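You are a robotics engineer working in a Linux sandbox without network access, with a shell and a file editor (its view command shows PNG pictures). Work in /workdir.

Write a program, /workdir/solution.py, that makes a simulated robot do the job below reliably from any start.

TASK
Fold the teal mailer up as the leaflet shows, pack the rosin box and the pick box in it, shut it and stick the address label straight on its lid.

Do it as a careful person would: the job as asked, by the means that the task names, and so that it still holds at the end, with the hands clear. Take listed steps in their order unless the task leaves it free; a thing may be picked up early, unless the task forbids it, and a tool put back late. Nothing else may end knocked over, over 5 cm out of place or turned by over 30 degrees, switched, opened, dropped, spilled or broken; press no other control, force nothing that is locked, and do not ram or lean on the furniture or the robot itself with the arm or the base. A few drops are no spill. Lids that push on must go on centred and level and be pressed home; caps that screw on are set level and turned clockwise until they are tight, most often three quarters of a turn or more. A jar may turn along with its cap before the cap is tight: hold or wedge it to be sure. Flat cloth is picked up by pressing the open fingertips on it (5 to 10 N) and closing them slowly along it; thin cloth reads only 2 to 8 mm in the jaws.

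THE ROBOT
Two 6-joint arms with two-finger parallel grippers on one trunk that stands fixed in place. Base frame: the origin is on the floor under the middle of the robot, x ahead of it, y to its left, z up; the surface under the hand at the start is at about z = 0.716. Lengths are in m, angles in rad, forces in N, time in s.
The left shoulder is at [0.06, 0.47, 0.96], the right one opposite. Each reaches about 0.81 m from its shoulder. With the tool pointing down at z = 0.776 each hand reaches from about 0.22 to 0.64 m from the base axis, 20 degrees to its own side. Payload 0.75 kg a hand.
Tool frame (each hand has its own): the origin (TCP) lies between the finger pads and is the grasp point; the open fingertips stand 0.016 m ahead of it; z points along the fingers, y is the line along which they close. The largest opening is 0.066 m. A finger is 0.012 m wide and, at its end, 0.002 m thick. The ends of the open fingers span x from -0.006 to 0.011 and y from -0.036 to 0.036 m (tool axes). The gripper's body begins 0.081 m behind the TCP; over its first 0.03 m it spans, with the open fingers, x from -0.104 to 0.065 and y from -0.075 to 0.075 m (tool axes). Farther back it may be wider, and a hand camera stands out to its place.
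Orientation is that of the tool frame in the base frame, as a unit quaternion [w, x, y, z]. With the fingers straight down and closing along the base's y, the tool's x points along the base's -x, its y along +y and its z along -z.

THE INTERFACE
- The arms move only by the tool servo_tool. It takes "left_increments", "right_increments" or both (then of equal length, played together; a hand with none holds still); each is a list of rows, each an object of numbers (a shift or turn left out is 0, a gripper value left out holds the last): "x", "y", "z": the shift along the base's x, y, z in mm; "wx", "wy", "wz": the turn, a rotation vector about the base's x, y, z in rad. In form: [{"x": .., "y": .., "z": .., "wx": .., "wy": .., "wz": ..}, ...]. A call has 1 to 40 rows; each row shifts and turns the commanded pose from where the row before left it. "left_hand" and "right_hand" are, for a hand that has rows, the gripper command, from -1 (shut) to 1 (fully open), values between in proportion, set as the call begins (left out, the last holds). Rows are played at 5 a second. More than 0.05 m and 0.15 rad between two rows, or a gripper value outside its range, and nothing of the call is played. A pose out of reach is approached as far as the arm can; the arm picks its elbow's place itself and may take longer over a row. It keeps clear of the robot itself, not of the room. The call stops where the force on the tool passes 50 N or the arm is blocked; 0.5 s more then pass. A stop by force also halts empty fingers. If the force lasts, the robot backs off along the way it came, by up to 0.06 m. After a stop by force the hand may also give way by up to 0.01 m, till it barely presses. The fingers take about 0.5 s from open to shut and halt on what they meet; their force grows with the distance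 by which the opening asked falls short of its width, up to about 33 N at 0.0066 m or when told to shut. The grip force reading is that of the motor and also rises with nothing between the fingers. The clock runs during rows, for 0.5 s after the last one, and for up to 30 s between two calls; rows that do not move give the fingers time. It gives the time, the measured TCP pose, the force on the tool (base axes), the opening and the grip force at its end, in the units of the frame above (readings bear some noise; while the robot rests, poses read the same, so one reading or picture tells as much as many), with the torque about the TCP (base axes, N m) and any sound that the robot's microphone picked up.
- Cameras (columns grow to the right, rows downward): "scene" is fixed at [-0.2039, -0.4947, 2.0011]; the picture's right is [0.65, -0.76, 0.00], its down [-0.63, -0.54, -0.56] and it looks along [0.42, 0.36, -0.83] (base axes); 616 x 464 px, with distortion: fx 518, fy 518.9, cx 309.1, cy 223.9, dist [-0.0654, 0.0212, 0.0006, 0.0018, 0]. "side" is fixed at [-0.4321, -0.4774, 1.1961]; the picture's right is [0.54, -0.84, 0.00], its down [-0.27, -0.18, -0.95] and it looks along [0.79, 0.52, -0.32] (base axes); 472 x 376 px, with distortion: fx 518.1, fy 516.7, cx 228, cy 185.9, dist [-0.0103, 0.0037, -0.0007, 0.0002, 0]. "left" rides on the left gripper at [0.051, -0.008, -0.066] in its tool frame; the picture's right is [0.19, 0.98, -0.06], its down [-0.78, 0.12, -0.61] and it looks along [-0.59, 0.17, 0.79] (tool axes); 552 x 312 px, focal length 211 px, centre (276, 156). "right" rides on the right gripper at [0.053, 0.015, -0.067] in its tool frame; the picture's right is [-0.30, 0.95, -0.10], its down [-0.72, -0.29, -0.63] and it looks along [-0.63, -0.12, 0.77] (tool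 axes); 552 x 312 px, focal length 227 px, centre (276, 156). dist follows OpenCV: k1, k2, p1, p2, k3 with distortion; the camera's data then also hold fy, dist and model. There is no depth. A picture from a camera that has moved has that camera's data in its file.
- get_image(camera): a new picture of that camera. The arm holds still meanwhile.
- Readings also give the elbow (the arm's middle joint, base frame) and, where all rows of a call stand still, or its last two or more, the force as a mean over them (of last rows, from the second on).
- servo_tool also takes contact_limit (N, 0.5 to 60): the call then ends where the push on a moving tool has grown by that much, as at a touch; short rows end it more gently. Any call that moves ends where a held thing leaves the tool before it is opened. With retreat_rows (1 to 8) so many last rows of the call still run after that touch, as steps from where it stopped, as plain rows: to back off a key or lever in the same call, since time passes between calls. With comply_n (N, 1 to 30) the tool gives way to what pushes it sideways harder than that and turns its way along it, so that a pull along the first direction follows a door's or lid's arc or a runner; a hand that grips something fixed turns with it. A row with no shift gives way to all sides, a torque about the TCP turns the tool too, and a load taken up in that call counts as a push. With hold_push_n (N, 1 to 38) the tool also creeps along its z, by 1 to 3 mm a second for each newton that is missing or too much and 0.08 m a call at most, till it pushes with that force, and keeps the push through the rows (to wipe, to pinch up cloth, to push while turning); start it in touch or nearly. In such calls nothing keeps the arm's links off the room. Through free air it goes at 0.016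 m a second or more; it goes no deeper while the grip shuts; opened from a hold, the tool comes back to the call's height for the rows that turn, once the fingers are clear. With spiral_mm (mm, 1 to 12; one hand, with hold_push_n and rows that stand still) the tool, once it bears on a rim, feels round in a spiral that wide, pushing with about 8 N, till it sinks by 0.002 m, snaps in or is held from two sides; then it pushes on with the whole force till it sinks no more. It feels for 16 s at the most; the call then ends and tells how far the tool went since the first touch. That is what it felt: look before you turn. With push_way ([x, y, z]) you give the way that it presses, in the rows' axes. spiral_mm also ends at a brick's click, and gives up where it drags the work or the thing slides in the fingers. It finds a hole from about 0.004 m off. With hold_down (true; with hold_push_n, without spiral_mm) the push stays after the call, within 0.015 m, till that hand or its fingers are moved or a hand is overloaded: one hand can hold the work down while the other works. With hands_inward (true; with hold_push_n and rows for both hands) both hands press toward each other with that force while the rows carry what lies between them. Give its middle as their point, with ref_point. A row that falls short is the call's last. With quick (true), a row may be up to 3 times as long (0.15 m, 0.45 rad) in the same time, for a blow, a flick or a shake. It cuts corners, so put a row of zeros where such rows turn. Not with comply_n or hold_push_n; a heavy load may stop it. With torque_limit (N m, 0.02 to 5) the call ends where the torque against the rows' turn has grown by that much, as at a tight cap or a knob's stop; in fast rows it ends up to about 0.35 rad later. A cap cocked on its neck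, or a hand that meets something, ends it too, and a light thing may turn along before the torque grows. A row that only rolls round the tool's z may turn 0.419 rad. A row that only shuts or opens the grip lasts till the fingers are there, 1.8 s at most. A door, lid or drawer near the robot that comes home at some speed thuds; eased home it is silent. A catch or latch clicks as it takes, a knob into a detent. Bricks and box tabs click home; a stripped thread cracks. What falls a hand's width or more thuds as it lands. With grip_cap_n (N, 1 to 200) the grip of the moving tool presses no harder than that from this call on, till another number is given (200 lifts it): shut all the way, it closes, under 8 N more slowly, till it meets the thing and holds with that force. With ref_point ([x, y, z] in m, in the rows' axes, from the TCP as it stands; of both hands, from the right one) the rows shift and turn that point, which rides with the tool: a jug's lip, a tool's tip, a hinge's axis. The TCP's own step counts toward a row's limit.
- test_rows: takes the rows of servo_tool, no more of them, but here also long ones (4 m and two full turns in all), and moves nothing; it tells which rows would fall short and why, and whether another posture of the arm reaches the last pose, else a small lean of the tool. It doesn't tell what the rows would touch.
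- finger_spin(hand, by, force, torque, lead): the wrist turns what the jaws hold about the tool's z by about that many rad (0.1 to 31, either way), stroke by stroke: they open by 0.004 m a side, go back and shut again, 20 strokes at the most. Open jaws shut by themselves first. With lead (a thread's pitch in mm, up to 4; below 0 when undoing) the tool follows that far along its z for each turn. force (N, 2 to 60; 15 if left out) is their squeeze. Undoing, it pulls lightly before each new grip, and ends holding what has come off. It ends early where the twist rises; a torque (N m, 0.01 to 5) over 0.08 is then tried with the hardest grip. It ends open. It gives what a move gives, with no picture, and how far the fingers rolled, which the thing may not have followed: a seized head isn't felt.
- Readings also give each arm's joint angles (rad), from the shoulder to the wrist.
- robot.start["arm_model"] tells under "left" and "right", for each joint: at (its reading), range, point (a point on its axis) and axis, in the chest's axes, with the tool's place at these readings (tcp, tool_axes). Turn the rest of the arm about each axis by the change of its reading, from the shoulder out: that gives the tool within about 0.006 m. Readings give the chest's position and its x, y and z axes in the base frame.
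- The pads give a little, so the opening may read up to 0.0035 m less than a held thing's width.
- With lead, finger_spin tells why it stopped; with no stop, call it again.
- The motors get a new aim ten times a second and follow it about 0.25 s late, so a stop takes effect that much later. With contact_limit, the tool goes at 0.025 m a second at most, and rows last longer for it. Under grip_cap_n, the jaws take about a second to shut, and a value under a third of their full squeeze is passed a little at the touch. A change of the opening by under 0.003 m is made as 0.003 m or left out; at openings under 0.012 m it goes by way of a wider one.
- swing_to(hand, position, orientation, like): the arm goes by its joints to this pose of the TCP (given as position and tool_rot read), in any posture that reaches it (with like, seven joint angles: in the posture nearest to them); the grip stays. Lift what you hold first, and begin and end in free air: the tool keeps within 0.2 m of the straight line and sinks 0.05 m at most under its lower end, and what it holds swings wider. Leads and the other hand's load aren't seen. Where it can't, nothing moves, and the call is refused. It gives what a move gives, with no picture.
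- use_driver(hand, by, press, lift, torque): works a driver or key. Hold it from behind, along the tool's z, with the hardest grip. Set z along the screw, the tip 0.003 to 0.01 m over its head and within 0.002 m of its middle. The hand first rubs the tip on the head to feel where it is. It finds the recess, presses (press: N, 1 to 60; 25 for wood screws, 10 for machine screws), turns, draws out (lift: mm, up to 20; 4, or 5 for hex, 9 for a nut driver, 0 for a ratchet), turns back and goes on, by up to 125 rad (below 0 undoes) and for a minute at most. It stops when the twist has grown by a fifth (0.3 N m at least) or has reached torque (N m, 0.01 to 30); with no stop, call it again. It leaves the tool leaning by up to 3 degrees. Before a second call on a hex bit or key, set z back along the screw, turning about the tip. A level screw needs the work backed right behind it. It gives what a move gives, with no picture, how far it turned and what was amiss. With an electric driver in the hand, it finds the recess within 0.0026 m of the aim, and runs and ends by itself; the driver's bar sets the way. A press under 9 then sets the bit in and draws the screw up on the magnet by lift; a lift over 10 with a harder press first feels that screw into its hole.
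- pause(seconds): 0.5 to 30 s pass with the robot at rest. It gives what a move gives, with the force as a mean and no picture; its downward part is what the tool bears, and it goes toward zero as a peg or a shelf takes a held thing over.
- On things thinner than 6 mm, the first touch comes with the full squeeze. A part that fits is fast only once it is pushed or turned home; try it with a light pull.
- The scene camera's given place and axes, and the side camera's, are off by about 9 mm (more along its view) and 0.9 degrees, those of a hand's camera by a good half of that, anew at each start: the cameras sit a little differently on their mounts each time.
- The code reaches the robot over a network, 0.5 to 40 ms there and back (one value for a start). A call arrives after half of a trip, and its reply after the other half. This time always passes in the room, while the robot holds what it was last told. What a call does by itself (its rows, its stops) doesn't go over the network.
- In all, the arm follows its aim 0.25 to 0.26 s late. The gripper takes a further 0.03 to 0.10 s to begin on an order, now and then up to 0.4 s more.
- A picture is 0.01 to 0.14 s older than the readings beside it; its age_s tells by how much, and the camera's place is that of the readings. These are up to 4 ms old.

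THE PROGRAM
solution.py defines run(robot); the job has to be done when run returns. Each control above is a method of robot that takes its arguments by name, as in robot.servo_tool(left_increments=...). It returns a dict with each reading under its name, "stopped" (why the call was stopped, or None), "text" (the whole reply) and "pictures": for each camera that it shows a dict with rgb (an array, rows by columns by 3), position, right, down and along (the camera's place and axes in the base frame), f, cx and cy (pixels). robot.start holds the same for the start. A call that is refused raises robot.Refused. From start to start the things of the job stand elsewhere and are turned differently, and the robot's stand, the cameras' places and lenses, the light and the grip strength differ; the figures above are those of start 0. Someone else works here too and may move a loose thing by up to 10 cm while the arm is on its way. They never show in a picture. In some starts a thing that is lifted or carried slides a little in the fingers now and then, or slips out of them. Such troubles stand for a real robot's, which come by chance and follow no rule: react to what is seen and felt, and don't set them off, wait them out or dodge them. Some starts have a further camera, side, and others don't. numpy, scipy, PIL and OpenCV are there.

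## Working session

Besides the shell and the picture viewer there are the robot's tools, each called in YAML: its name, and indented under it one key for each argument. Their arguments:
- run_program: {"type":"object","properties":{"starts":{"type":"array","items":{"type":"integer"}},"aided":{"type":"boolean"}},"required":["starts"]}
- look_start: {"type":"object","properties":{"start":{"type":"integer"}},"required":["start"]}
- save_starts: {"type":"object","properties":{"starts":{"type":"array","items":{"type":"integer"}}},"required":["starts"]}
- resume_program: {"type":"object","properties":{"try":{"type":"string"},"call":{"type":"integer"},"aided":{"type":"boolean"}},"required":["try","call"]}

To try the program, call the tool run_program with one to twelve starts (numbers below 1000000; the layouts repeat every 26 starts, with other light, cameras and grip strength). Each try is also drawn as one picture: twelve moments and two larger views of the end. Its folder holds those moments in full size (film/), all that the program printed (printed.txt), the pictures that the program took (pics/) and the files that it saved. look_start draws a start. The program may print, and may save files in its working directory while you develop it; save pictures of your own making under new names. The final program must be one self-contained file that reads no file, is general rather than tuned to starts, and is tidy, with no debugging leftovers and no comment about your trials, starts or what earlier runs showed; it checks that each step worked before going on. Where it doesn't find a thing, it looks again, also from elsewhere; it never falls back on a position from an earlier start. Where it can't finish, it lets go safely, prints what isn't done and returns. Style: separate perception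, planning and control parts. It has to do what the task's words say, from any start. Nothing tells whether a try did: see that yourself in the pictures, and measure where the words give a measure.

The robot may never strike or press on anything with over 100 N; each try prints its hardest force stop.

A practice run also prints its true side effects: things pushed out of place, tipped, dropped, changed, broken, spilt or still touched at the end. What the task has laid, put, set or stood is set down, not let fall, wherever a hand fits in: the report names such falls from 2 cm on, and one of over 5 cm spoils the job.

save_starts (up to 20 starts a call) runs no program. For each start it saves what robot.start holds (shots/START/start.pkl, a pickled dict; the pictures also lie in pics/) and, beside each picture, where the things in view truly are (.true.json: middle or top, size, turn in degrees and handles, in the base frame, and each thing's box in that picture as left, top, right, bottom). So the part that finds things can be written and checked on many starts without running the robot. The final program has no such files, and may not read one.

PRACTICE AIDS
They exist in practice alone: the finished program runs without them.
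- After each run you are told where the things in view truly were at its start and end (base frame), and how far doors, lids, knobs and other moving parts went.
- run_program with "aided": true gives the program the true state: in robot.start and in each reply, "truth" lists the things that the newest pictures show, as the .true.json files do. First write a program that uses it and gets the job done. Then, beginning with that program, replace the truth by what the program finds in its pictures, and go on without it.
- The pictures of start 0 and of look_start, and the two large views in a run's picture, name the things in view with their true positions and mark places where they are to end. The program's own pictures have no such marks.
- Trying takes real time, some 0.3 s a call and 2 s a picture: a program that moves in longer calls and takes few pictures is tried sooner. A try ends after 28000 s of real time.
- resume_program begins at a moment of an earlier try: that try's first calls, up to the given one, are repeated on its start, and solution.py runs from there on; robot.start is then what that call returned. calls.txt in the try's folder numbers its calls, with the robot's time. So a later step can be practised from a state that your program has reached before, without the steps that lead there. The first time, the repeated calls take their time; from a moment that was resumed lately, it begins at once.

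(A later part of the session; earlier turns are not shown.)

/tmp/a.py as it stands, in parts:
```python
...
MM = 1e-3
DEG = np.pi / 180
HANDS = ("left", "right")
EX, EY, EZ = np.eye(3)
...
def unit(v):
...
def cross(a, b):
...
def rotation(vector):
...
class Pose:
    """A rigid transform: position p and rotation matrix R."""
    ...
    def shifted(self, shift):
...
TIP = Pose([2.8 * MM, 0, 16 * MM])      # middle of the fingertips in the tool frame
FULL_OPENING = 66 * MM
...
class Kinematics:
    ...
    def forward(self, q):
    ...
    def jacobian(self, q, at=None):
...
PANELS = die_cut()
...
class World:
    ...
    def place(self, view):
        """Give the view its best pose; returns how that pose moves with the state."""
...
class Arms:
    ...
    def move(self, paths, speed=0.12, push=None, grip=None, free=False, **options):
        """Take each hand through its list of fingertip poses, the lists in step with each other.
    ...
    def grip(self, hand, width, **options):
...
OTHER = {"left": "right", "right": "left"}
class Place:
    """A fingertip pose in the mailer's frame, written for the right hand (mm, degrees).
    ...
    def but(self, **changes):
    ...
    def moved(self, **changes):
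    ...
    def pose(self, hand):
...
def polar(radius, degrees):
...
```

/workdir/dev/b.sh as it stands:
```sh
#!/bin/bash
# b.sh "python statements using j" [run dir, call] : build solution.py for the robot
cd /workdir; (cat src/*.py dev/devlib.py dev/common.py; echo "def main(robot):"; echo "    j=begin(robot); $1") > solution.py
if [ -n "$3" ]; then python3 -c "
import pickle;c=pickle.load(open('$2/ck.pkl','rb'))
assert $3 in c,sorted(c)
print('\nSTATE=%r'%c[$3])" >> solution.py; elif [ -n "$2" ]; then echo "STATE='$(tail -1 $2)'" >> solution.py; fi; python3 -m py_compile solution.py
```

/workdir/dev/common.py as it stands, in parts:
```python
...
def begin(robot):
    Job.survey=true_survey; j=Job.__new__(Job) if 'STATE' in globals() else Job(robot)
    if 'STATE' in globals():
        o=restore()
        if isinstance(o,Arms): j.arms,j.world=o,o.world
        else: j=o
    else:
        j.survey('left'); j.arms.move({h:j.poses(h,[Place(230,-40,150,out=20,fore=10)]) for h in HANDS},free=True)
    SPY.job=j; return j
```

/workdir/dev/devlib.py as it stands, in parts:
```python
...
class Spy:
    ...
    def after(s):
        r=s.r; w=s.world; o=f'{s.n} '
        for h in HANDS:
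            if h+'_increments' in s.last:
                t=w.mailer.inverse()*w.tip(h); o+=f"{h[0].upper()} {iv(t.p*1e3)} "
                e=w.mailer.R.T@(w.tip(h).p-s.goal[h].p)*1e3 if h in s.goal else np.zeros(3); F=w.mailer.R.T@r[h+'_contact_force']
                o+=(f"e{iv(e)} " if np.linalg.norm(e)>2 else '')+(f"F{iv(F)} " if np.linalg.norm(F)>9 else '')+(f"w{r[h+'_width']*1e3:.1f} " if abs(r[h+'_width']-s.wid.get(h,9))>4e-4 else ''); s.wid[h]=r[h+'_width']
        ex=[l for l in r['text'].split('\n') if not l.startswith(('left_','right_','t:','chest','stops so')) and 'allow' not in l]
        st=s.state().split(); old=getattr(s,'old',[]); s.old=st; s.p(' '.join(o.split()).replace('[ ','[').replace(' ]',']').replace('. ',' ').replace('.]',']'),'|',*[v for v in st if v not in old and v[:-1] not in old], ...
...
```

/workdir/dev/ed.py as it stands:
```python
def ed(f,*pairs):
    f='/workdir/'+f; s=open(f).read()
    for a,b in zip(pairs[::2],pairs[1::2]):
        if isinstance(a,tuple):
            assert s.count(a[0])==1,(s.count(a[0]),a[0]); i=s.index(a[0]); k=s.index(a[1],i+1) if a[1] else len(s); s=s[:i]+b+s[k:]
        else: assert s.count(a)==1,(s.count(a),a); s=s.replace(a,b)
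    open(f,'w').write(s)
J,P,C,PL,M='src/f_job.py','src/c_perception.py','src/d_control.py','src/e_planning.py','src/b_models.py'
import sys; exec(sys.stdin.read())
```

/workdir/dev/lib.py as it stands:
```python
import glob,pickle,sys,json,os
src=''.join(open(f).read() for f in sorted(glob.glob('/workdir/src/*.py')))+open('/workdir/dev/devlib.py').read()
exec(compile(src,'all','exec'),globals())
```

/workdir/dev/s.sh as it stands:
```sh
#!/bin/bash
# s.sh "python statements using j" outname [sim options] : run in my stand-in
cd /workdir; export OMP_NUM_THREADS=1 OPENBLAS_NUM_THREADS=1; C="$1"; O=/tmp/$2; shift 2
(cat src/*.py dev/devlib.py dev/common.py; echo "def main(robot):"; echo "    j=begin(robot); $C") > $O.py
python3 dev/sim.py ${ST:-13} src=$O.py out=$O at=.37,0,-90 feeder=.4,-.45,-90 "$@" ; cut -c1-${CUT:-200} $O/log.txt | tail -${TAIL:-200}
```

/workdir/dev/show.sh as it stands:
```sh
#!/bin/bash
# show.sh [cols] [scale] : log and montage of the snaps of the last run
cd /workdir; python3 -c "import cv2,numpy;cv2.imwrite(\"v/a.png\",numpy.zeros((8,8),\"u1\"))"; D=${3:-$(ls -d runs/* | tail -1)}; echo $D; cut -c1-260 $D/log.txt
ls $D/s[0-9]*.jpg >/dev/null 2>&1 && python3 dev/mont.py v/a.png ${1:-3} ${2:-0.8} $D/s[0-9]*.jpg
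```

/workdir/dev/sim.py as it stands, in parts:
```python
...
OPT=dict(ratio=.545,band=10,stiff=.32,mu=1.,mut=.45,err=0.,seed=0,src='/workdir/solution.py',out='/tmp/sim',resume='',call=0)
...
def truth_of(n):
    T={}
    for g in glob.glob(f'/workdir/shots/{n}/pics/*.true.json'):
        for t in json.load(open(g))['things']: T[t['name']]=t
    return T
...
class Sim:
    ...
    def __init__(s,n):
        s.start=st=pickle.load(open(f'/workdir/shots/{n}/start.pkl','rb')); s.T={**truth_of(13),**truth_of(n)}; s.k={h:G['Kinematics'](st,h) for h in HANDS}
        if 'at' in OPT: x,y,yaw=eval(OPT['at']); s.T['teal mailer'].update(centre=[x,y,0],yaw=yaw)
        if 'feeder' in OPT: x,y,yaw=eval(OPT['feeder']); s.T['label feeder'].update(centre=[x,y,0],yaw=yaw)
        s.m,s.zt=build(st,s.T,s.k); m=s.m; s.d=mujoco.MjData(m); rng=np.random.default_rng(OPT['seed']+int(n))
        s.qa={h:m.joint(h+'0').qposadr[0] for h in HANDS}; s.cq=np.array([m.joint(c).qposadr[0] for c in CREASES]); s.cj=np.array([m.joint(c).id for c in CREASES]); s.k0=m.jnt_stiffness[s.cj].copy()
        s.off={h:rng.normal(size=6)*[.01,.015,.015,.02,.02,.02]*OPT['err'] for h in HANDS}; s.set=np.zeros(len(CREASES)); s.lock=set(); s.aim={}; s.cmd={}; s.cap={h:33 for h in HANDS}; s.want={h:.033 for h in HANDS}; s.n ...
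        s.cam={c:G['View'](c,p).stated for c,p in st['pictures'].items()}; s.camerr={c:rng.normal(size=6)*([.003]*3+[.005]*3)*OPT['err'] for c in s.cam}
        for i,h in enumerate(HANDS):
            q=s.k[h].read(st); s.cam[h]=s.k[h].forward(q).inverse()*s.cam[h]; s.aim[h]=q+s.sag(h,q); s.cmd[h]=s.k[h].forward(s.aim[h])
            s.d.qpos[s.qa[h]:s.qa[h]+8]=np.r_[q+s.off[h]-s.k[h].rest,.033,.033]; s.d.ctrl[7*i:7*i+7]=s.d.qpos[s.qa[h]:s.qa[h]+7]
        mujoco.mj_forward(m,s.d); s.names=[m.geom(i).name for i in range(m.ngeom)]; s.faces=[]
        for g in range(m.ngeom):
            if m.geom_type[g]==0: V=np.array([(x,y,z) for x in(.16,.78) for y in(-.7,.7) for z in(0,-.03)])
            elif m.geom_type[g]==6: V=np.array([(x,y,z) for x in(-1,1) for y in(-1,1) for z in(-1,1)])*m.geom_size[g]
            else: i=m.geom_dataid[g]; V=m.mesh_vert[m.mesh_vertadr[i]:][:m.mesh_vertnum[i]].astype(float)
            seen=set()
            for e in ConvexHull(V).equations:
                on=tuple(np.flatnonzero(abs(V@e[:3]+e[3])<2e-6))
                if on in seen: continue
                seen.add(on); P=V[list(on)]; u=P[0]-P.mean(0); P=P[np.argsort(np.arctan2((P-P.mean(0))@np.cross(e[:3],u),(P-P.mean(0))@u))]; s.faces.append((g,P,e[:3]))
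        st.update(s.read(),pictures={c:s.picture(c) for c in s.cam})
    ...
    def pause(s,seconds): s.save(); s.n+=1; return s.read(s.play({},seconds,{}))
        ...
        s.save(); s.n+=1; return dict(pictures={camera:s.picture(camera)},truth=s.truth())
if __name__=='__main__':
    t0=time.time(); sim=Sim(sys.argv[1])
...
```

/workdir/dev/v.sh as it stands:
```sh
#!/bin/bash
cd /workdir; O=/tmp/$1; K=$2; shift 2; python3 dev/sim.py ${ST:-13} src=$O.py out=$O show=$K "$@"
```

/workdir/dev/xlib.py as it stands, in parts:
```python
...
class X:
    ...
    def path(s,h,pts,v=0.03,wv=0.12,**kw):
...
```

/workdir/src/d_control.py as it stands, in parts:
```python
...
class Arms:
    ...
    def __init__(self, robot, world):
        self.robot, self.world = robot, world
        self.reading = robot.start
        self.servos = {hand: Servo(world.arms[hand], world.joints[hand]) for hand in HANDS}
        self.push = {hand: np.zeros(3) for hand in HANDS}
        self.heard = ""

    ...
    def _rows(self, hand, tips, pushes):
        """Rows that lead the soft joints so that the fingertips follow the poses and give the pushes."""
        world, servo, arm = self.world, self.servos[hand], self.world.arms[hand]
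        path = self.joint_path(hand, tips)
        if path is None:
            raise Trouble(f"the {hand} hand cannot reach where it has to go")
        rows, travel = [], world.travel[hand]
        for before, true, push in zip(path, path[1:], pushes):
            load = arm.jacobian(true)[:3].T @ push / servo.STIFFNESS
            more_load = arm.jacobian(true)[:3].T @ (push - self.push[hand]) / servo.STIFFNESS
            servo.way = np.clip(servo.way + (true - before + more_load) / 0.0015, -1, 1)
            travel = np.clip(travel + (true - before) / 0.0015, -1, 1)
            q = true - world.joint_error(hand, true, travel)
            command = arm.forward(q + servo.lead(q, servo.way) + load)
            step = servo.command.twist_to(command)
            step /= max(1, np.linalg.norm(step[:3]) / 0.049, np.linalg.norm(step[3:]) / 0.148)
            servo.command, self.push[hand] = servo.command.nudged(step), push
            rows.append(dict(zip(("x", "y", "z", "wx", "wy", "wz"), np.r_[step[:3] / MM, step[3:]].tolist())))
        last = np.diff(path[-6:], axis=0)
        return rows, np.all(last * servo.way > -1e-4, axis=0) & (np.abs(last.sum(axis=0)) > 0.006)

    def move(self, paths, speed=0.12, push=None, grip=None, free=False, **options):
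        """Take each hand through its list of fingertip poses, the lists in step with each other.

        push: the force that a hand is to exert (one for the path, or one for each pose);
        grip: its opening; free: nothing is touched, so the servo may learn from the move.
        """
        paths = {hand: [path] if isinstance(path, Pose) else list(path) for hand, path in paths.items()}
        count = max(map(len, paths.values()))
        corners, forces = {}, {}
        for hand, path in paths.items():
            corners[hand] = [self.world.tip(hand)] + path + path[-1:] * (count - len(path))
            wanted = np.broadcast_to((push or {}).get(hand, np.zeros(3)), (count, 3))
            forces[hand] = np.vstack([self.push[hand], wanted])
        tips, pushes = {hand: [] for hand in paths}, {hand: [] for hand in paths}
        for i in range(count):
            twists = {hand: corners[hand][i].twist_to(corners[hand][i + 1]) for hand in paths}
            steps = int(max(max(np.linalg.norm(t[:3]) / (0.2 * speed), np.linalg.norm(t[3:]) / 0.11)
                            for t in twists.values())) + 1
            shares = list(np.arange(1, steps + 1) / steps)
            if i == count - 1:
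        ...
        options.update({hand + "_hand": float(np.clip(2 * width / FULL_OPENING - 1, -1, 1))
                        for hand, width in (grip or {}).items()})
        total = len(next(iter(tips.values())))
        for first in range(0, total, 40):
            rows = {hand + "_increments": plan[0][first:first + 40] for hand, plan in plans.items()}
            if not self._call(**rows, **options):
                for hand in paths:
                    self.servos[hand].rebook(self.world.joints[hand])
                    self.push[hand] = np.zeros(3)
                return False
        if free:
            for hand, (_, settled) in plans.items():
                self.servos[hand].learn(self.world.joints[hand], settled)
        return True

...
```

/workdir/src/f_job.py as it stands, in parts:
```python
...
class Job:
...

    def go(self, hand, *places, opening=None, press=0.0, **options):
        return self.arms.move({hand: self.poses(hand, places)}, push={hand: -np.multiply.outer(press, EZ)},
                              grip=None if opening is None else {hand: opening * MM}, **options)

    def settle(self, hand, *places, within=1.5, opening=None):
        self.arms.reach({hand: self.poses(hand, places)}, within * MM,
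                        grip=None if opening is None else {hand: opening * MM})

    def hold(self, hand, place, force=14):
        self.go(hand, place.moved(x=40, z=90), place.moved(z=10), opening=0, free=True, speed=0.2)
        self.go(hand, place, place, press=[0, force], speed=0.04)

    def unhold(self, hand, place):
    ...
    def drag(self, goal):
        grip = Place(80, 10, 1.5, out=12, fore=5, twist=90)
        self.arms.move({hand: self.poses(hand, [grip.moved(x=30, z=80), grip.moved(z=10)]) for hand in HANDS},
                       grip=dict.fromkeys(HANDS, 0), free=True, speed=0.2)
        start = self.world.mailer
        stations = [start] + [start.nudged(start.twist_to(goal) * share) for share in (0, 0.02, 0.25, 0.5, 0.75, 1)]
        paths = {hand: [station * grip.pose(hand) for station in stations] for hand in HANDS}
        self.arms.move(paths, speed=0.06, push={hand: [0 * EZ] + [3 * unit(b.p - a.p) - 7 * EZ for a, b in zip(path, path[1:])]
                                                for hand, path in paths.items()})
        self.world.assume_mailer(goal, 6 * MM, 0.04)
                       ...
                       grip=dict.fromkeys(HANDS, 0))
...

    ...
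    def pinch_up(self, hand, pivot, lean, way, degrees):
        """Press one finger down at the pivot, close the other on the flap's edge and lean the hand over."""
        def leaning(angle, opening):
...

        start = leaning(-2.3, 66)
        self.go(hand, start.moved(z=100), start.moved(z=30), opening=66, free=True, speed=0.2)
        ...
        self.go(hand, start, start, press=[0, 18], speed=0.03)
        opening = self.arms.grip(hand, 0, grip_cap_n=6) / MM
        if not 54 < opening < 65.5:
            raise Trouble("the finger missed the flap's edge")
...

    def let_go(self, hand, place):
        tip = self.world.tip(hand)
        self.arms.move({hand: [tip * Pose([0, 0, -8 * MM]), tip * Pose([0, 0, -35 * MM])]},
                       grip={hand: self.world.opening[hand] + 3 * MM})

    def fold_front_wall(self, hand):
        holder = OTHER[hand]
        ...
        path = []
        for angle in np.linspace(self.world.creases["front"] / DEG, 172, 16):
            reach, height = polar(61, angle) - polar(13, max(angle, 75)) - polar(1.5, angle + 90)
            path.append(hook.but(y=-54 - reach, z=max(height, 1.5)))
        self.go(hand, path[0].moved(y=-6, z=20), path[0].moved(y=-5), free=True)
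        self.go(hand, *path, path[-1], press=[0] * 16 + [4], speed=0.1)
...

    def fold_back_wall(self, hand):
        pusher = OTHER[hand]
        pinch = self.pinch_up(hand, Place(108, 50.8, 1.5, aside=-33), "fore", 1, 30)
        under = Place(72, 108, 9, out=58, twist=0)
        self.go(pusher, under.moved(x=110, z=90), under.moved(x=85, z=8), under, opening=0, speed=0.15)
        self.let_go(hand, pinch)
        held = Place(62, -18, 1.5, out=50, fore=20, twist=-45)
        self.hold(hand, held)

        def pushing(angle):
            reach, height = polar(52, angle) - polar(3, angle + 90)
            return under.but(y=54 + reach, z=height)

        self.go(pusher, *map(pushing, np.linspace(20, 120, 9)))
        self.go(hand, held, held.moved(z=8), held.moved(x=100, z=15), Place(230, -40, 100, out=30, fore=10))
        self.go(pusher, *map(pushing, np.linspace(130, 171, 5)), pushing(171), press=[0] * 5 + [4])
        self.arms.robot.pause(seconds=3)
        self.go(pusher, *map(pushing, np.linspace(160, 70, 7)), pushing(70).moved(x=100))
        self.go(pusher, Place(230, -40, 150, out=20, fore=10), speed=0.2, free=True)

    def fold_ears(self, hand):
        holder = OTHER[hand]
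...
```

```bash
cd /workdir && python3 dev/ed.py <<'E'
ed(J,("    def let_go(self","    def fold_front_wall"),'''    def let_go(self, hand, place):
        self.arms.grip(hand, FULL_OPENING, grip_cap_n=200)
        tip = self.world.tip(hand)
        self.arms.move({hand: [tip.shifted(6 * MM * EZ), tip.shifted(30 * MM * EZ)]})

''')
E
dev/b.sh "j.pinch_up=lambda *a:None; j.fold_front_wall('left'); del j.pinch_up; snap('scene','right')" runs/019_start13 49; echo ok
```

```text
ok
```

```bash
cd /workdir && dev/b.sh "Job.pinch_up=lambda *a:None; j.fold_front_wall('left'); snap('scene','right')" runs/019_start13 49; echo ok
```

```text
ok
```

resume_program:
  try: "runs/019_start13"
  call: 49
  aided: true

```text
start 13: the program ran to its end; ended at 113 s after 14 calls; force stops 0; side effects: none; picture: runs/020_start13/film.png
truly, at the start (base frame, m): teal mailer middle [0.331, 0.014, 0.727], turned -101.0 degrees; rosin box middle [0.228, 0.272, 0.736], turned -67.0 degrees; teal mailer inside top [0.335, 0.013, 0.729], turned -101.0 degrees; pick box middle [0.398, 0.339, 0.735], turned 32.0 degrees; address label middle [0.462, -0.254, 0.801], turned -101.0 degrees; teal mailer right outer wall middle [0.308, -0.109, 0.727], turned to -0.0 degrees (shut 90.0, open 0.0); teal mailer right wall top middle [0.301, -0.143, 0.727], turned to 0.0 degrees (shut 90.0, open 0.0); teal mailer right back ear middle [0.393, -0.113, 0.727], turned to 0.0 degrees (shut 90.0, open 0.0); teal mailer right inner wall middle [0.295, -0.177, 0.727], turned to 0.0 degrees (shut 90.0, open 0.0); teal mailer right front ear middle [0.227, -0.082, 0.727], turned to -0.0 degrees (shut 90.0, open 0.0); teal mailer back wall middle [0.415, -0.002, 0.727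], turned to -0.0 degrees (shut 90.0, open 0.0); teal mailer right lid wing middle [0.478, -0.12, 0.727], turned to 0.0 degrees (shut 90.0, open 0.0); teal mailer front wall middle [0.247, 0.03, 0.727], turned to 0.0 degrees (shut 90.0, open 0.0); teal mailer lid middle [0.497, -0.017, 0.727], turned to -0.0 degrees (shut 90.0, open 0.0); label feeder middle [0.502, -0.262, 0.763], turned -101.0 degrees; teal mailer left inner wall middle [0.366, 0.205, 0.727], turned to 0.0 degrees (shut 90.0, open 0.0)
truly, at the end (base frame, m): teal mailer middle [0.384, 0.04, 0.727], turned -93.0 degrees; rosin box middle [0.228, 0.272, 0.736], turned -67.0 degrees; teal mailer inside top [0.388, 0.039, 0.729], turned -93.0 degrees; pick box middle [0.398, 0.339, 0.735], turned 32.0 degrees; address label middle [0.462, -0.254, 0.801], turned -101.0 degrees; teal mailer left front ear middle [0.321, 0.152, 0.757], turned to -38.0 degrees (shut 90.0, open 0.0); teal mailer front wall middle [0.33, 0.042, 0.758], turned to 90.6 degrees (shut 90.0, open 0.0); teal mailer left outer wall middle [0.39, 0.164, 0.727], turned to 0.6 degrees (shut 90.0, open 0.0); teal mailer left wall top middle [0.392, 0.199, 0.728], turned to 0.2 degrees (shut 90.0, open 0.0); teal mailer left inner wall middle [0.394, 0.233, 0.728], turned to 0.2 degrees (shut 90.0, open 0.0); teal mailer right inner wall middle [0.374, -0.154, 0.727], turned to 0.0 degrees (shut 90.0, open 0.0); teal mailer right wall top middle [0.376, -0.12, 0.727], turned to 0.0 degrees (shut 90.0, open 0.0); teal mailer left back ear middle [0.474, 0.149, 0.727], turned to 0.4 degrees (shut 90.0, open 0.0); teal mailer right front ear middle [0.31, -0.066, 0.757], turned to -38.0 degrees (shut 90.0, open 0.0); teal mailer right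 outer wall middle [0.378, -0.085, 0.727], turned to 0.1 degrees (shut 90.0, open 0.0); teal mailer back wall middle [0.469, 0.035, 0.727], turned to 0.0 degrees (shut 90.0, open 0.0)
truly, parts that move: teal mailer right outer wall turns from 90 (shut) to 0 (open) degrees: -0 at the start, -0 to 0.1 on the way, 0.1 at the end; teal mailer right wall top turns from 90 (shut) to 0 (open) degrees: 0 at the start, 0 to 0 on the way, 0 at the end; teal mailer right back ear turns from 90 (shut) to 0 (open) degrees: 0 at the start, 0 to 0.1 on the way, 0.1 at the end; teal mailer right inner wall turns from 90 (shut) to 0 (open) degrees: 0 at the start, 0 to 0 on the way, 0 at the end; teal mailer right front ear turns from 90 (shut) to 0 (open) degrees: -0 at the start, -71.6 to -0 on the way, -38 at the end; teal mailer back wall turns from 90 (shut) to 0 (open) degrees: -0 at the start, -0.3 to 0.1 on the way, 0 at the end; teal mailer right lid wing turns from 90 (shut) to 0 (open) degrees: 0 at the start, 0 to 0.4 on the way, 0.4 at the end; teal mailer front wall turns from 90 (shut) to 0 (open) degrees: 0 at the start, 0 to 159.1 on the way, 90.6 at the end
```

```bash
cd /workdir && dev/show.sh 2 1
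```

```text
runs/020_start13
50 L -47,-75,21 F-9,-10,26 w63.4 | front=14 M379,39,727/-90
51 L -47,-76,49 w66.0 | M379,39,752/-90/tilt4
52 L -50,-87,65 | M380,40,727/-90
53 see left 120 0.75 est [381.3  39.9 726.9] -90.8 dtip [-2.8 -4.2 -0.3] front=14
54 R 56,33,11 w0.0 |
55 R 56,32,1 F-3,5,16 |
56 L -51,-82,7 |
57 L -47,27,28 e3,1,14 F-1,-2,19 | front=155 LFE=-56 RFE=-56 M385,39,727/-93
58 pause []
59 L -101,-47,105 | front=91 LFE=-38 RFE=-38
60 R 56,31,14 | M384,40,727/-93
61 R 231,-40,150 |
63 snap scene right | front=91 LFE=-38 RFE=-38 M384,40,727/-93
```

View /workdir/v/a.png

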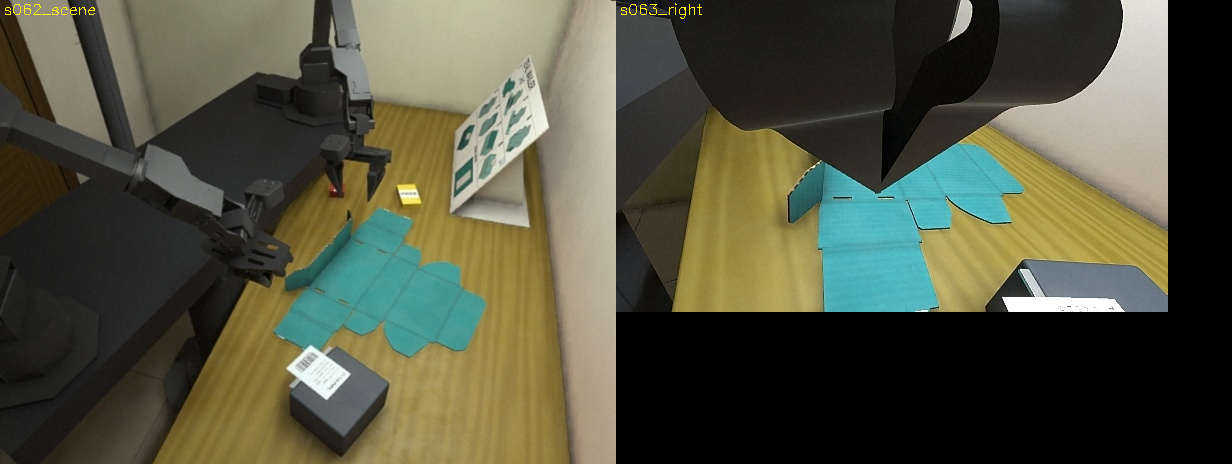

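```bash
cd /workdir
python3 dev/ed.py <<'E'
ed(J,'Place(50, -53.3, 1.5, aside=33), "fore", -1, 38','Place(98, -51.5, 1.5, aside=33), "fore", -1, 38')
E
dev/s.sh "j.fold_front_wall('left'); j.survey('left'); j.fold_back_wall('right')" w
```

```text
sim 48s real 6s calls 21 END front=88 LFE=-47 RFE=-47 M374,-1,727/-92
1 L -230,-40,151 w66.0 R 231,-40,148 e1,0,-2 F-7,7,-2 w66.0 | M370,0,727/-90
2 L -98,-85,29 |
3 L -97,-84,6 |
4 L -98,-85,0 F-1,-1,22 | {L:floor8 L:LO12 L:table8}
5 L -98,-83,0 F-2,0,22 w62.2 | {L:floor2 L:LFE10 L:LO21 L:table9}
6 L -98,-76,20 F-10,-10,22 w59.8 | front=42 {L:floor4 L:LFE12 L:LO19}
7 L -98,-78,22 e0,-2,1 F-8,-8,23 w64.6 | front=17 {L:floor7 L:LO18}
8 L -98,-78,53 F9,8,-4 w66.0 | front=15 {L:floor2 L:LO17}
9 L -50,-87,65 F8,5,-4 |
10 R 54,33,13 e-1,1,2 F5,-5,6 w0.0 |
11 R 55,32,2 F-1,1,19 | {R:floor16}
12 L -50,-84,7 F-8,-5,6 | front=2 {L:front3 R:floor16}
13 L -46,29,20 e4,3,6 F2,0,12 | front=166 LFE=-90 RFE=-90 M374,-1,727/-92 {L:front15 R:floor24}
14 pause ['']
15 L -101,-47,105 F8,4,-4 | front=88 LFE=-47 RFE=-47 {L:front11 R:floor19}
16 R 55,32,16 e0,0,2 F-5,6,-6 | {R:floor19}
17 R 230,-40,150 F-6,7,-3 |
18 R 108,83,29 w66.0 |
19 R 108,83,5 F9,-9,4 |
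20 R 108,84,0 F-3,4,22 | {R:RO13 R:table9}
21 R 108,84,0 F-3,4,22 w65.6 | {R:RO15 R:table8}
Traceback (most recent call last):
  File "/tmp/w.py", line 1028, in run
    try: main(SPY)
         ~~~~^^^^^
  File "/tmp/w.py", line 1055, in main
    j=begin(robot); j.fold_front_wall('left'); j.survey('left'); j.fold_back_wall('right')
                                                                 ~~~~~~~~~~~~~~~~^^^^^^^^^
  File "/tmp/w.py", line 883, in fold_back_wall
    pinch = self.pinch_up(hand, Place(108, 50.8, 1.5, aside=-33), "fore", 1, 30)
  File "/tmp/w.py", line 854, in pinch_up
    raise Trouble("the finger missed the flap's edge")
Trouble: the finger missed the flap's edge
```

```bash
cd /workdir && python3 dev/ed.py <<'E'
ed(C,'''            load = arm.jacobian(true)[:3].T @ push / servo.STIFFNESS
            more_load = arm.jacobian(true)[:3].T @ (push - self.push[hand]) / servo.STIFFNESS
''','''            to_joints = (arm.jacobian(true, (arm.forward(true) * TIP).p) / servo.STIFFNESS).T
            load, more_load = to_joints @ push, to_joints @ (push - self.push[hand])
''',
'self.push = {hand: np.zeros(3) for hand in HANDS}','self.push = {hand: np.zeros(6) for hand in HANDS}',
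'.get(hand, np.zeros(3)), (count, 3))','.get(hand, np.zeros(6)), (count, 6))',
'self.push[hand] = np.zeros(3)','self.push[hand] = np.zeros(6)',
'push: the force that a hand is to exert (one','push: the force and torque that a hand is to exert (one')
ed(J,('    def go(self','    def settle'),'''    def go(self, hand, *places, opening=None, press=0.0, **options):
        poses = self.poses(hand, places)
        points = [pose.p for pose in self.poses(hand, [place.but(aside=0) for place in places])]
        down = np.array([np.r_[-EZ, cross(point - pose.p, -EZ)] for point, pose in zip(points, poses)])
        return self.arms.move({hand: poses}, push={hand: down * np.reshape(press, (-1, 1))},
                              grip=None if opening is None else {hand: opening * MM}, **options)

''',
"push={hand: [0 * EZ] + [3 * unit(b.p - a.p) - 7 * EZ for","push={hand: [np.zeros(6)] + [np.r_[3 * unit(b.p - a.p) - 7 * EZ, 0, 0, 0] for",
'start = leaning(-2.3, 66)','start = leaning(-3.2, 66)',
"        opening = self.arms.grip(hand, 0, grip_cap_n=6) / MM\n",'''        self.go(hand, *[leaning(angle, 64) for angle in (-3.2, -3.2, -3.2, -2.6, -2, -1.4, -0.8, 0)],
                press=18, opening=0, grip_cap_n=6)
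        opening = self.world.opening[hand] / MM
''',
'/ DEG, 172, 16)','/ DEG, 162, 16)','path[0].moved(y=-6, z=20), path[0].moved(y=-5)','path[0].moved(y=-11, z=20), path[0].moved(y=-10)')
ed('dev/common.py',"        else: j=o\n","        else: j=o\n        j.arms.push={h:np.r_[p,0,0,0][:6] for h,p in j.arms.push.items()}\n")
E
dev/s.sh "j.fold_front_wall('left'); j.survey('left'); j.fold_back_wall('right')" w
```

```text
sim 73s real 6s calls 33 END front=19 back=4 lid=-6 tuck=3 LFE=13 LBE=8 LO=1 LW=17 RFE=9 RBE=4 RO=3 RT=3 RI=2 RW=8 M329,-68,727/-88
1 L -230,-40,151 w66.0 R 231,-40,148 e1,0,-2 F-7,7,-2 w66.0 | M370,0,727/-90
2 L -98,-85,28 |
3 L -97,-84,6 |
4 L -98,-85,0 F-2,0,23 | {L:table19}
5 L -98,-89,0 e0,-5,-2 F-7,-8,21 w57.0 | front=2 M368,0,727/-89 {L:LFE11 L:LO19 L:table22}
6 L -98,-87,8 e0,-13,-11 F-6,-4,6 | front=17 FORCE STOP {L:LFE38 L:LO35}
7 L -98,-90,10 e0,-16,-9 F-4,-4,8 w65.7 | M370,-1,727/-90 {L:LFE23 L:LO24}
8 L -96,-86,47 e2,3,7 F7,6,-5 | front=3 back=10 lid=6 LFE=7 M371,-2,749/-90/tilt16 {L:LFE22 L:LO23}
9 L -50,-88,70 e0,-1,4 F8,5,-4 | front=-9 back=7 lid=8 LFE=4 RW=6 M369,-44,772/-89/tilt19 {L:LFE13 L:LO13}
10 R 54,33,14 e-1,1,2 F5,-5,7 w0.0 | front=-3 back=1 RFE=1 RBE=9 RO=3 RT=2 RI=1 RW=9 M367,-35,729/-90/tilt1 {L:LFE6 L:LO6 R:floor1}
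11 R 55,32,2 F-1,1,19 | RO=2 M367,-35,727/-90 {R:floor15}
12 L -47,-87,10 e3,1,3 F-8,-3,5 | {R:floor15}
13 L -54,21,15 e-4,-3,-7 | {L:front2 R:floor16}
14 pause ['']
15 L -100,-47,106 F9,4,-3 | {R:floor24}
16 R 55,32,16 e0,0,2 F-5,5,-7 | {R:floor15}
17 R 231,-40,149 F-5,8,-3 |
18 R 108,83,29 w66.0 |
19 R 108,83,5 F6,-7,4 |
20 R 108,84,0 F-1,1,23 w65.4 | RO=1 {R:RO0 R:table25}
21 R 108,87,2 e0,4,0 F-8,12,9 w59.1 | back=3 lid=-3 M369,-36,727/-89 {R:RBE7 R:RO18 R:table25}
22 R 109,80,16 e1,4,0 F-9,12,8 w57.3 | RFE=2 RBE=15 RO=3 M365,-37,731/-88/tilt3 {R:RBE11 R:RO13}
23 L -77,114,8 e-5,6,-1 F-9,-9,6 w0.0 | lid=-4 LBE=-7 LO=-1 LW=5 RFE=4 RO=4 M360,-40,734/-87/tilt4 {L:LBE6 L:LW4 R:RBE11 R:RO13}
24 R 111,80,18 F-3,6,12 w65.1 | back=22 lid=-3 LBE=-6 LW=15 RFE=6 RBE=9 RO=6 M356,-42,737/-86/tilt6 {L:LBE2 L:LW0 R:RBE4 R:RO14}
25 R 109,80,51 e-1,1,3 F-6,5,-6 w66.0 | back=16 LW=18 RFE=7 RBE=10 RO=7 M353,-46,741/-85/tilt8 {L:LW1 R:RO10}
26 R 106,45,68 e44,63,56 F-6,4,-6 w0.0 | LIMIT out of reach right [ 0.8   0.36  2.15 -2.42  0.09  1.21] {L:LW0}
27 R 103,33,62 e41,51,61 F-5,5,-6 | LIMIT out of reach right [ 0.79  0.42  2.17 -3.08  0.17  1.84] {L:LW0}
28 L -74,36,47 e-2,6,1 F4,10,-5 | front=10 back=21 lid=-4 LFE=11 LBE=13 LW=26 RFE=9 RBE=5 RO=5 RT=4 RI=2 M311,-58,755/-74/tilt11 {!deck:LFE2 L:back0 L:LBE2 L:LW1}
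29 R 103,33,62 e-127,73,-38 F-5,5,-6 | LIMIT out of reach right [ 0.79  0.43  2.18 -3.24  0.23  1.97] {!deck:LFE1 L:LBE2 L:LW0}
30 L -76,6,5 e-4,3,-6 | front=46 back=32 lid=-10 LFE=34 LBE=12 LW=37 RBE=4 RO=1 M286,-64,728/-73/tilt1 {!L.cam:table9 !deck:LFE2 L:back0 L:LBE2 L:LW1}
31 pause ['']
32 L -172,75,49 F4,6,-7 | front=19 back=4 lid=-6 tuck=3 LFE=13 LBE=8 LO=1 LW=17 RO=3 RT=3 RW=8 M329,-68,727/-88 {!L.cam:table4 !deck:LFE1 L:LBE1 L:LW1}
33 L -230,-40,148 F5,8,-4 |
```

```bash
cd /workdir && python3 dev/ed.py <<'E'
ed(J,'start = leaning(-3.2, 66)','start = leaning(-1.7, 66)',
("        self.go(hand, *[leaning(angle, 64)","        if not 54"),"        opening = self.arms.grip(hand, 0, grip_cap_n=6) / MM\n")
E
dev/s.sh "j.fold_front_wall('left'); j.survey('left'); j.fold_back_wall('right')" w
```

```text
sim 73s real 6s calls 33 END front=85 LFE=-27 LBE=3 RFE=-27 RBE=8 RO=3 RT=2 RI=1 M272,-36,727/-86
1 L -230,-40,151 w66.0 R 231,-40,148 e1,0,-2 F-7,7,-2 w66.0 | M370,0,727/-90
2 L -98,-85,29 |
3 L -97,-84,6 |
4 L -98,-85,0 F-2,-1,22 | {L:floor11 L:LO7}
5 L -98,-83,0 F-2,0,22 w62.4 | {L:floor11 L:LFE5 L:LO8}
6 L -98,-76,21 F-10,-10,22 w60.1 | front=41 {L:floor11 L:LFE12 L:LO8}
7 L -98,-77,22 F-7,-7,22 w64.7 | front=16 {L:floor11 L:LO12}
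8 L -97,-77,53 F9,8,-4 w66.0 | front=15 {L:floor10 L:LO6}
9 L -50,-87,65 F8,5,-4 |
10 R 54,33,13 e-1,1,2 F5,-5,6 w0.0 |
11 R 55,32,2 F-1,1,19 | {R:floor15}
12 L -48,-87,8 e2,1,1 F-7,-3,6 | {R:floor15}
13 L -48,23,23 e2,-1,1 F2,0,9 | front=162 LFE=-90 RFE=-90 {L:front15 R:floor18}
14 pause ['']
15 L -101,-48,105 F8,4,-4 | front=85 LFE=-47 RFE=-47 {L:front6 R:floor18}
16 R 55,32,16 e0,0,2 F-5,5,-6 | {R:floor18}
17 R 230,-41,150 F-6,7,-3 |
18 R 108,83,29 w66.0 |
19 R 108,83,6 F7,-8,4 |
20 R 108,84,0 F-3,3,22 | {R:RO22}
21 R 108,82,0 F-2,2,22 w62.8 | {R:RBE6 R:RO25}
22 R 108,78,17 F-9,8,11 w60.6 | back=31 lid=-3 RBE=13 RO=1 M370,0,729/-90/tilt1 {R:RBE10 R:RO29}
23 L -82,120,7 e-10,12,-2 F-9,-5,6 w0.0 | back=29 lid=12 LBE=-12 LO=-1 LW=-37 RO=5 M365,-4,735/-89/tilt5 {L:LBE12 L:LW5 R:RBE20 R:RO20}
24 R 111,79,18 F-2,3,13 w65.1 | back=28 lid=13 LBE=-14 LW=-38 RFE=-46 RBE=15 RT=1 M364,-4,736/-89/tilt5 {L:LBE2 L:LW2 R:RBE15 R:RO22}
25 R 110,80,52 e-1,1,4 F-6,6,-5 w66.0 | back=23 LBE=-4 LW=-28 RFE=-36 RBE=9 RO=1 M359,-17,735/-90/tilt4 {L:LBE2 L:LW2 R:RBE5 R:RO13}
26 R 106,35,71 e44,53,60 F-6,4,-6 w0.0 | LBE=-3 LW=-27 LIMIT out of reach right [ 0.84  0.39  2.09 -2.84  0.08  1.61] {L:LBE1 L:LW1}
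27 R 102,26,69 e40,44,67 | LW=-26 M359,-18,735/-90/tilt4 LIMIT out of reach right [ 0.84  0.45  2.1  -3.19  0.16  1.95] {L:LBE1 L:LW1}
28 L -72,32,47 F3,8,-6 | back=17 LW=-22 RFE=-28 RO=5 RT=2 RI=1 M291,-24,756/-84/tilt12 {L:LBE1 L:LW1}
29 R 102,26,69 e-128,66,-31 | LIMIT out of reach right [ 0.84  0.48  2.11 -3.36  0.23  2.07] {L:LBE1 L:LW1}
30 L -75,3,5 e-3,0,-6 | front=86 back=15 lid=8 LFE=-24 LW=-8 RFE=-27 RO=6 M266,-35,739/-82/tilt6 {!L.cam:table10 !deck:LFE1 L:LBE2 L:LW2}
31 pause ['']
32 L -172,75,48 F3,6,-7 | front=85 LFE=-27 LBE=3 RBE=8 RO=3 M272,-36,727/-86 {!L.cam:table6 !deck:LFE0 L:LBE1 L:LW1}
33 L -230,-41,148 e0,-1,-2 F4,8,-4 |
```

```bash
cd /workdir && dev/v.sh w 22,23.4,23.7,23 eyes="[(-3,2,2),(-6,0,.7)]" aim=0,60,-20
```

```text
(no output)
```

View /workdir/v/a.png

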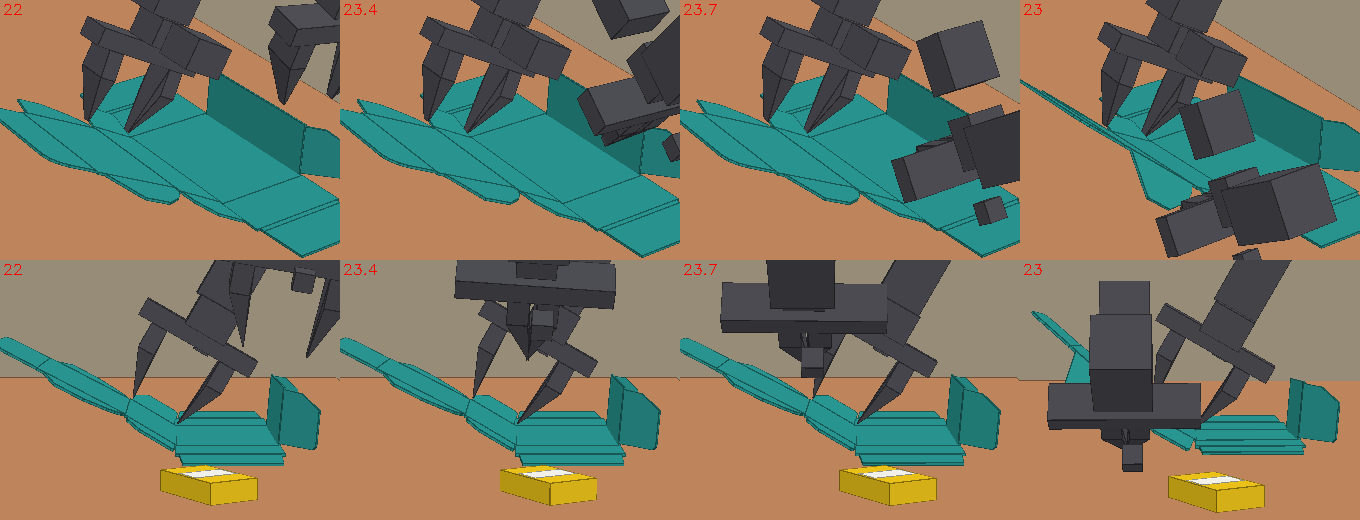

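```bash
cd /workdir && python3 dev/ed.py <<'E'
ed(J,("    def fold_back_wall","    def fold_ears"),'''    def fold_back_wall(self, hand):
        pusher = OTHER[hand]
        pinch = self.pinch_up(hand, Place(108, 51.3, 1.5, aside=-33), "fore", 1, 34)
        under = Place(62, 180, 55, out=76, aside=-33)
        self.go(pusher, under.but(x=190, z=90), under.but(x=150), under, opening=66, speed=0.15)
        self.let_go(hand, pinch)
        held = Place(150, 0, 1.5, out=28)
        self.hold(hand, held, opening=66)

        def pushing(angle):
            reach, height = polar(50, angle) - polar(3, angle + 90)
            return under.but(x=np.interp(angle, (100, 130), (62, 45)), y=54 + reach, z=height,
                             out=np.interp(angle, (70, 105, 135), (66, 55, 15)))

        self.go(pusher, under.but(y=100), *map(pushing, np.linspace(70, 160, 13)), pushing(160), press=[0] * 14 + [4])
        self.arms.robot.pause(seconds=3)
        self.go(pusher, *map(pushing, np.linspace(150, 70, 7)), pushing(70).moved(x=110, y=20, z=20))
        self.go(pusher, Place(230, -40, 150, out=20, fore=10), speed=0.2, free=True)
        self.unhold(hand, held)

''',"def hold(self, hand, place, force=14):","def hold(self, hand, place, force=14, opening=0):",
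"place.moved(z=10), opening=0, free","place.moved(z=10), opening=opening, free")
ed('dev/sim.py',"        s.m,s.zt=build","        if 'at' in OPT: s.T['rosin box'].update(centre=[.28,.45,0]); s.T['pick box'].update(centre=[.4,.45,0])\n        s.m,s.zt=build")
ed('dev/devlib.py','np.linalg.norm(F)>9 else','np.linalg.norm(F)>15 else')
E
dev/s.sh "j.fold_front_wall('left'); j.survey('left'); j.fold_back_wall('right');j.fold_ears('right')" w | sed 2,18d
```

```text
sim 107s real 17s calls 45 END front=82 back=60 lid=4 LFE=-45 LBE=-6 RFE=-31 RBE=14 RT=1 RI=1 RW=-17 M343,2,727/-91
18 R 108,84,29 w66.0 |
19 R 108,84,6 |
20 R 108,84,0 F-3,3,22 | {R:RO21}
21 R 108,83,0 F-2,2,22 w62.3 | {R:RBE6 R:RO26}
22 R 108,77,19 F-9,7,11 w59.9 | back=35 lid=-4 RBE=14 RO=1 M370,0,729/-90/tilt1 {R:RBE11 R:RO29}
23 L -92,214,54 e-30,1,-1 F-6,-15,7 | front=84 back=32 lid=-3 LO=-1 LW=18 RBE=11 M369,0,729/-91/tilt1 LIMIT out of reach left [ 0.35  1.24  0.87  1.55  1.15 -2.08] {L:LW1 R:RBE11 R:RO13}
24 R 109,79,20 w65.0 | back=28 lid=2 LW=22 RBE=12 M368,0,729/-91/tilt1 {L:LW0 R:RBE7 R:RO19}
25 R 110,79,52 w66.0 | back=8 LFE=-42 LW=25 RBE=13 RO=-2 M365,-2,746/-90/tilt11 {L:LW1 R:RBE7 R:RO16}
26 R 150,1,13 | back=10 LO=-1 LW=23 RFE=-45 RBE=9 RO=4 RT=1 M362,-1,745/-88/tilt7 {L:LW0 R:RBE0}
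27 R 150,1,3 e0,1,2 F1,0,22 | front=87 back=13 LW=24 RO=7 RT=4 RI=1 M361,0,742/-88/tilt8 {L:LW0 R:RO14}
28 L -48,45,24 e-3,4,4 | front=84 back=140 lid=15 LBE=-14 LW=8 RBE=-14 RT=1 RW=-9 M355,-1,727/-86 {!L.rail:LW10 !L.rail:lid5 !R.bracket:RW13 L:back9 L:LBE3 L:LW11 L:lid5 R:RO21 R:RT8}
29 pause ['']
30 L -172,126,68 e0,-1,2 | back=61 lid=7 LBE=-6 LW=13 RBE=-9 RW=-8 M355,0,727/-86 {!L.rail:LW0 L:back6 L:LBE3 L:LW1 L:lid1 R:RO15 R:RT10}
31 L -230,-42,149 e0,-2,-1 | back=56 lid=4 RBE=-7 {R:RO13 R:RT9}
32 R 150,0,15 | {R:RO12 R:RT6}
33 R 230,-40,150 |
34 L -43,1,15 e2,1,3 w0.0 |
35 L -45,-1,2 F0,0,19 | front=82 back=59 LW=12 {L:floor26}
36 R 154,104,30 w40.0 | back=60 M354,0,727/-86 {L:floor27}
37 R 62,58,29 e3,3,-1 | back=82 lid=3 RBE=15 RW=-60 M353,1,727/-85 {L:floor29 R:RBE11 R:RW3}
38 R 61,51,32 e3,0,2 w7.9 | back=94 lid=7 LW=5 RBE=5 RW=-56 M352,1,727/-85 {!L.cam:LW4 !L.rail:lid3 L:floor27 R:back9 R:RBE0 R:RW10}
39 pause ['']
40 R 163,39,32 e0,1,2 w40.0 | back=60 lid=4 RBE=14 RW=-17 {L:floor27 R:back1 R:RBE2 R:RW2}
41 R 154,-104,34 e1,-1,4 | M351,1,727/-85 LIMIT out of reach right [ 0.52  0.63  2.42  1.98  1.02 -3.06] {L:floor27}
42 R 69,-41,29 e9,14,-1 | front=83 back=58 LFE=-56 RFE=-25 M347,3,727/-90 {L:floor30 R:front3 R:RFE8}
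43 R 58,-51,30 w0.0 | back=60 LFE=-48 RFE=-28 M346,3,727/-90 {L:floor29 R:front4 R:RFE7}
44 pause ['']
45 R 163,-37,30 w40.0 | front=82 LFE=-45 RFE=-31 M343,2,727/-91 {L:floor29 R:front3}
```

```bash
cd /workdir && dev/v.sh w 27,28.6,28.12,28.18 eyes="[(-3,2,2),(-6,0,.7)]" aim=0,60,0 zoom=.85
```

```text
(no output)
```

View /workdir/v/a.png

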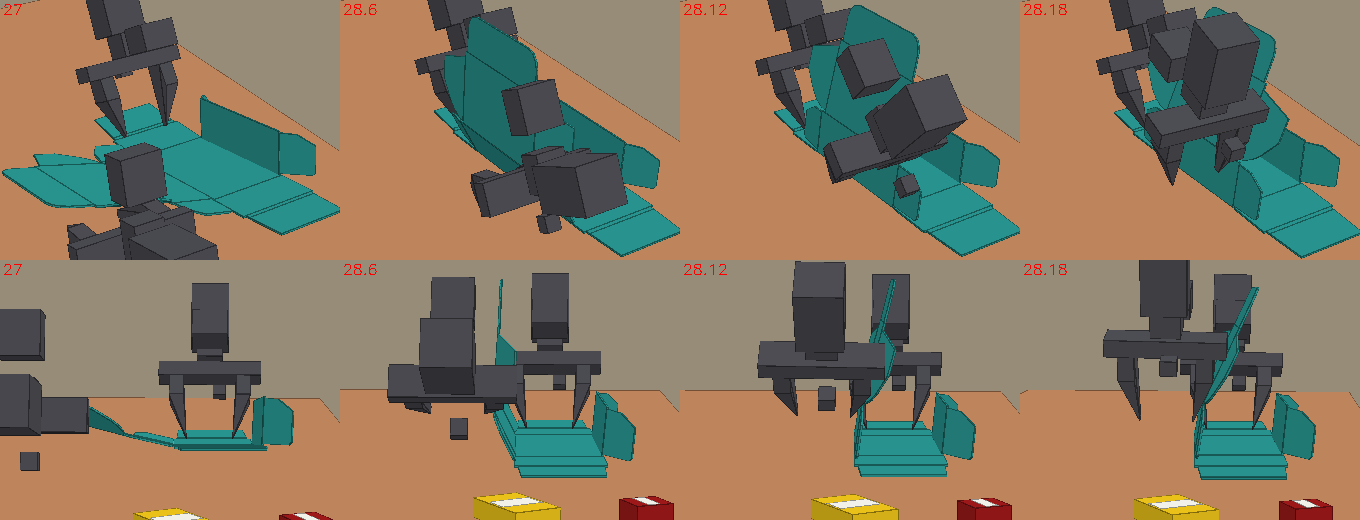

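```bash
cd /workdir && cat > dev/lay.py <<'E'
from lib import *
def truth_of(n):
    T={}
    for g in glob.glob(f'/workdir/shots/{n}/pics/*.true.json'):
        for t in json.load(open(g))['things']: T[t['name']]=t
    return T
if __name__=='__main__':
  tiles=[]
  for n in range(26):
    T=truth_of(n); im=np.full((170,270,3),255,'u1'); px=lambda P:np.c_[135-P[:,1]*250,200-P[:,0]*250].round().astype('i4')
    m=T['teal mailer']; M=Pose(m['centre'],rotation(EZ*m['yaw']*DEG))
    for p in PANELS.values(): cv2.fillPoly(im,[px(M(p.outline))],(160,160,40)); cv2.polylines(im,[px(Pose([.37,0,0],rotation(-EZ*np.pi/2))(p.outline))],True,(0,0,0))
    for k,c in(('rosin box',(0,0,200)),('pick box',(0,200,230)),('label feeder',(60,60,60)),('address label',(200,200,200))):
        if k in T: t=T[k]; cv2.fillPoly(im,[px(Pose(t['centre'],rotation(EZ*t['yaw']*DEG))(np.array([[1,1,0],[1,-1,0],[-1,-1,0],[-1,1,0]])*t['size']/2))],c)
    cv2.line(im,(0,157),(270,157),(0,0,255)); cv2.putText(im,str(n),(3,14),0,.5,(0,0,0)); cv2.rectangle(im,(0,0),(269,169),(0,0,0)); tiles.append(im)
  tiles+=[tiles[0]*0]*4; cv2.imwrite('/workdir/v/a.png',np.vstack([np.hstack(tiles[i:i+5]) for i in range(0,30,5)]))
E
cd dev && python3 lay.py
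```

```text
(no output)
```

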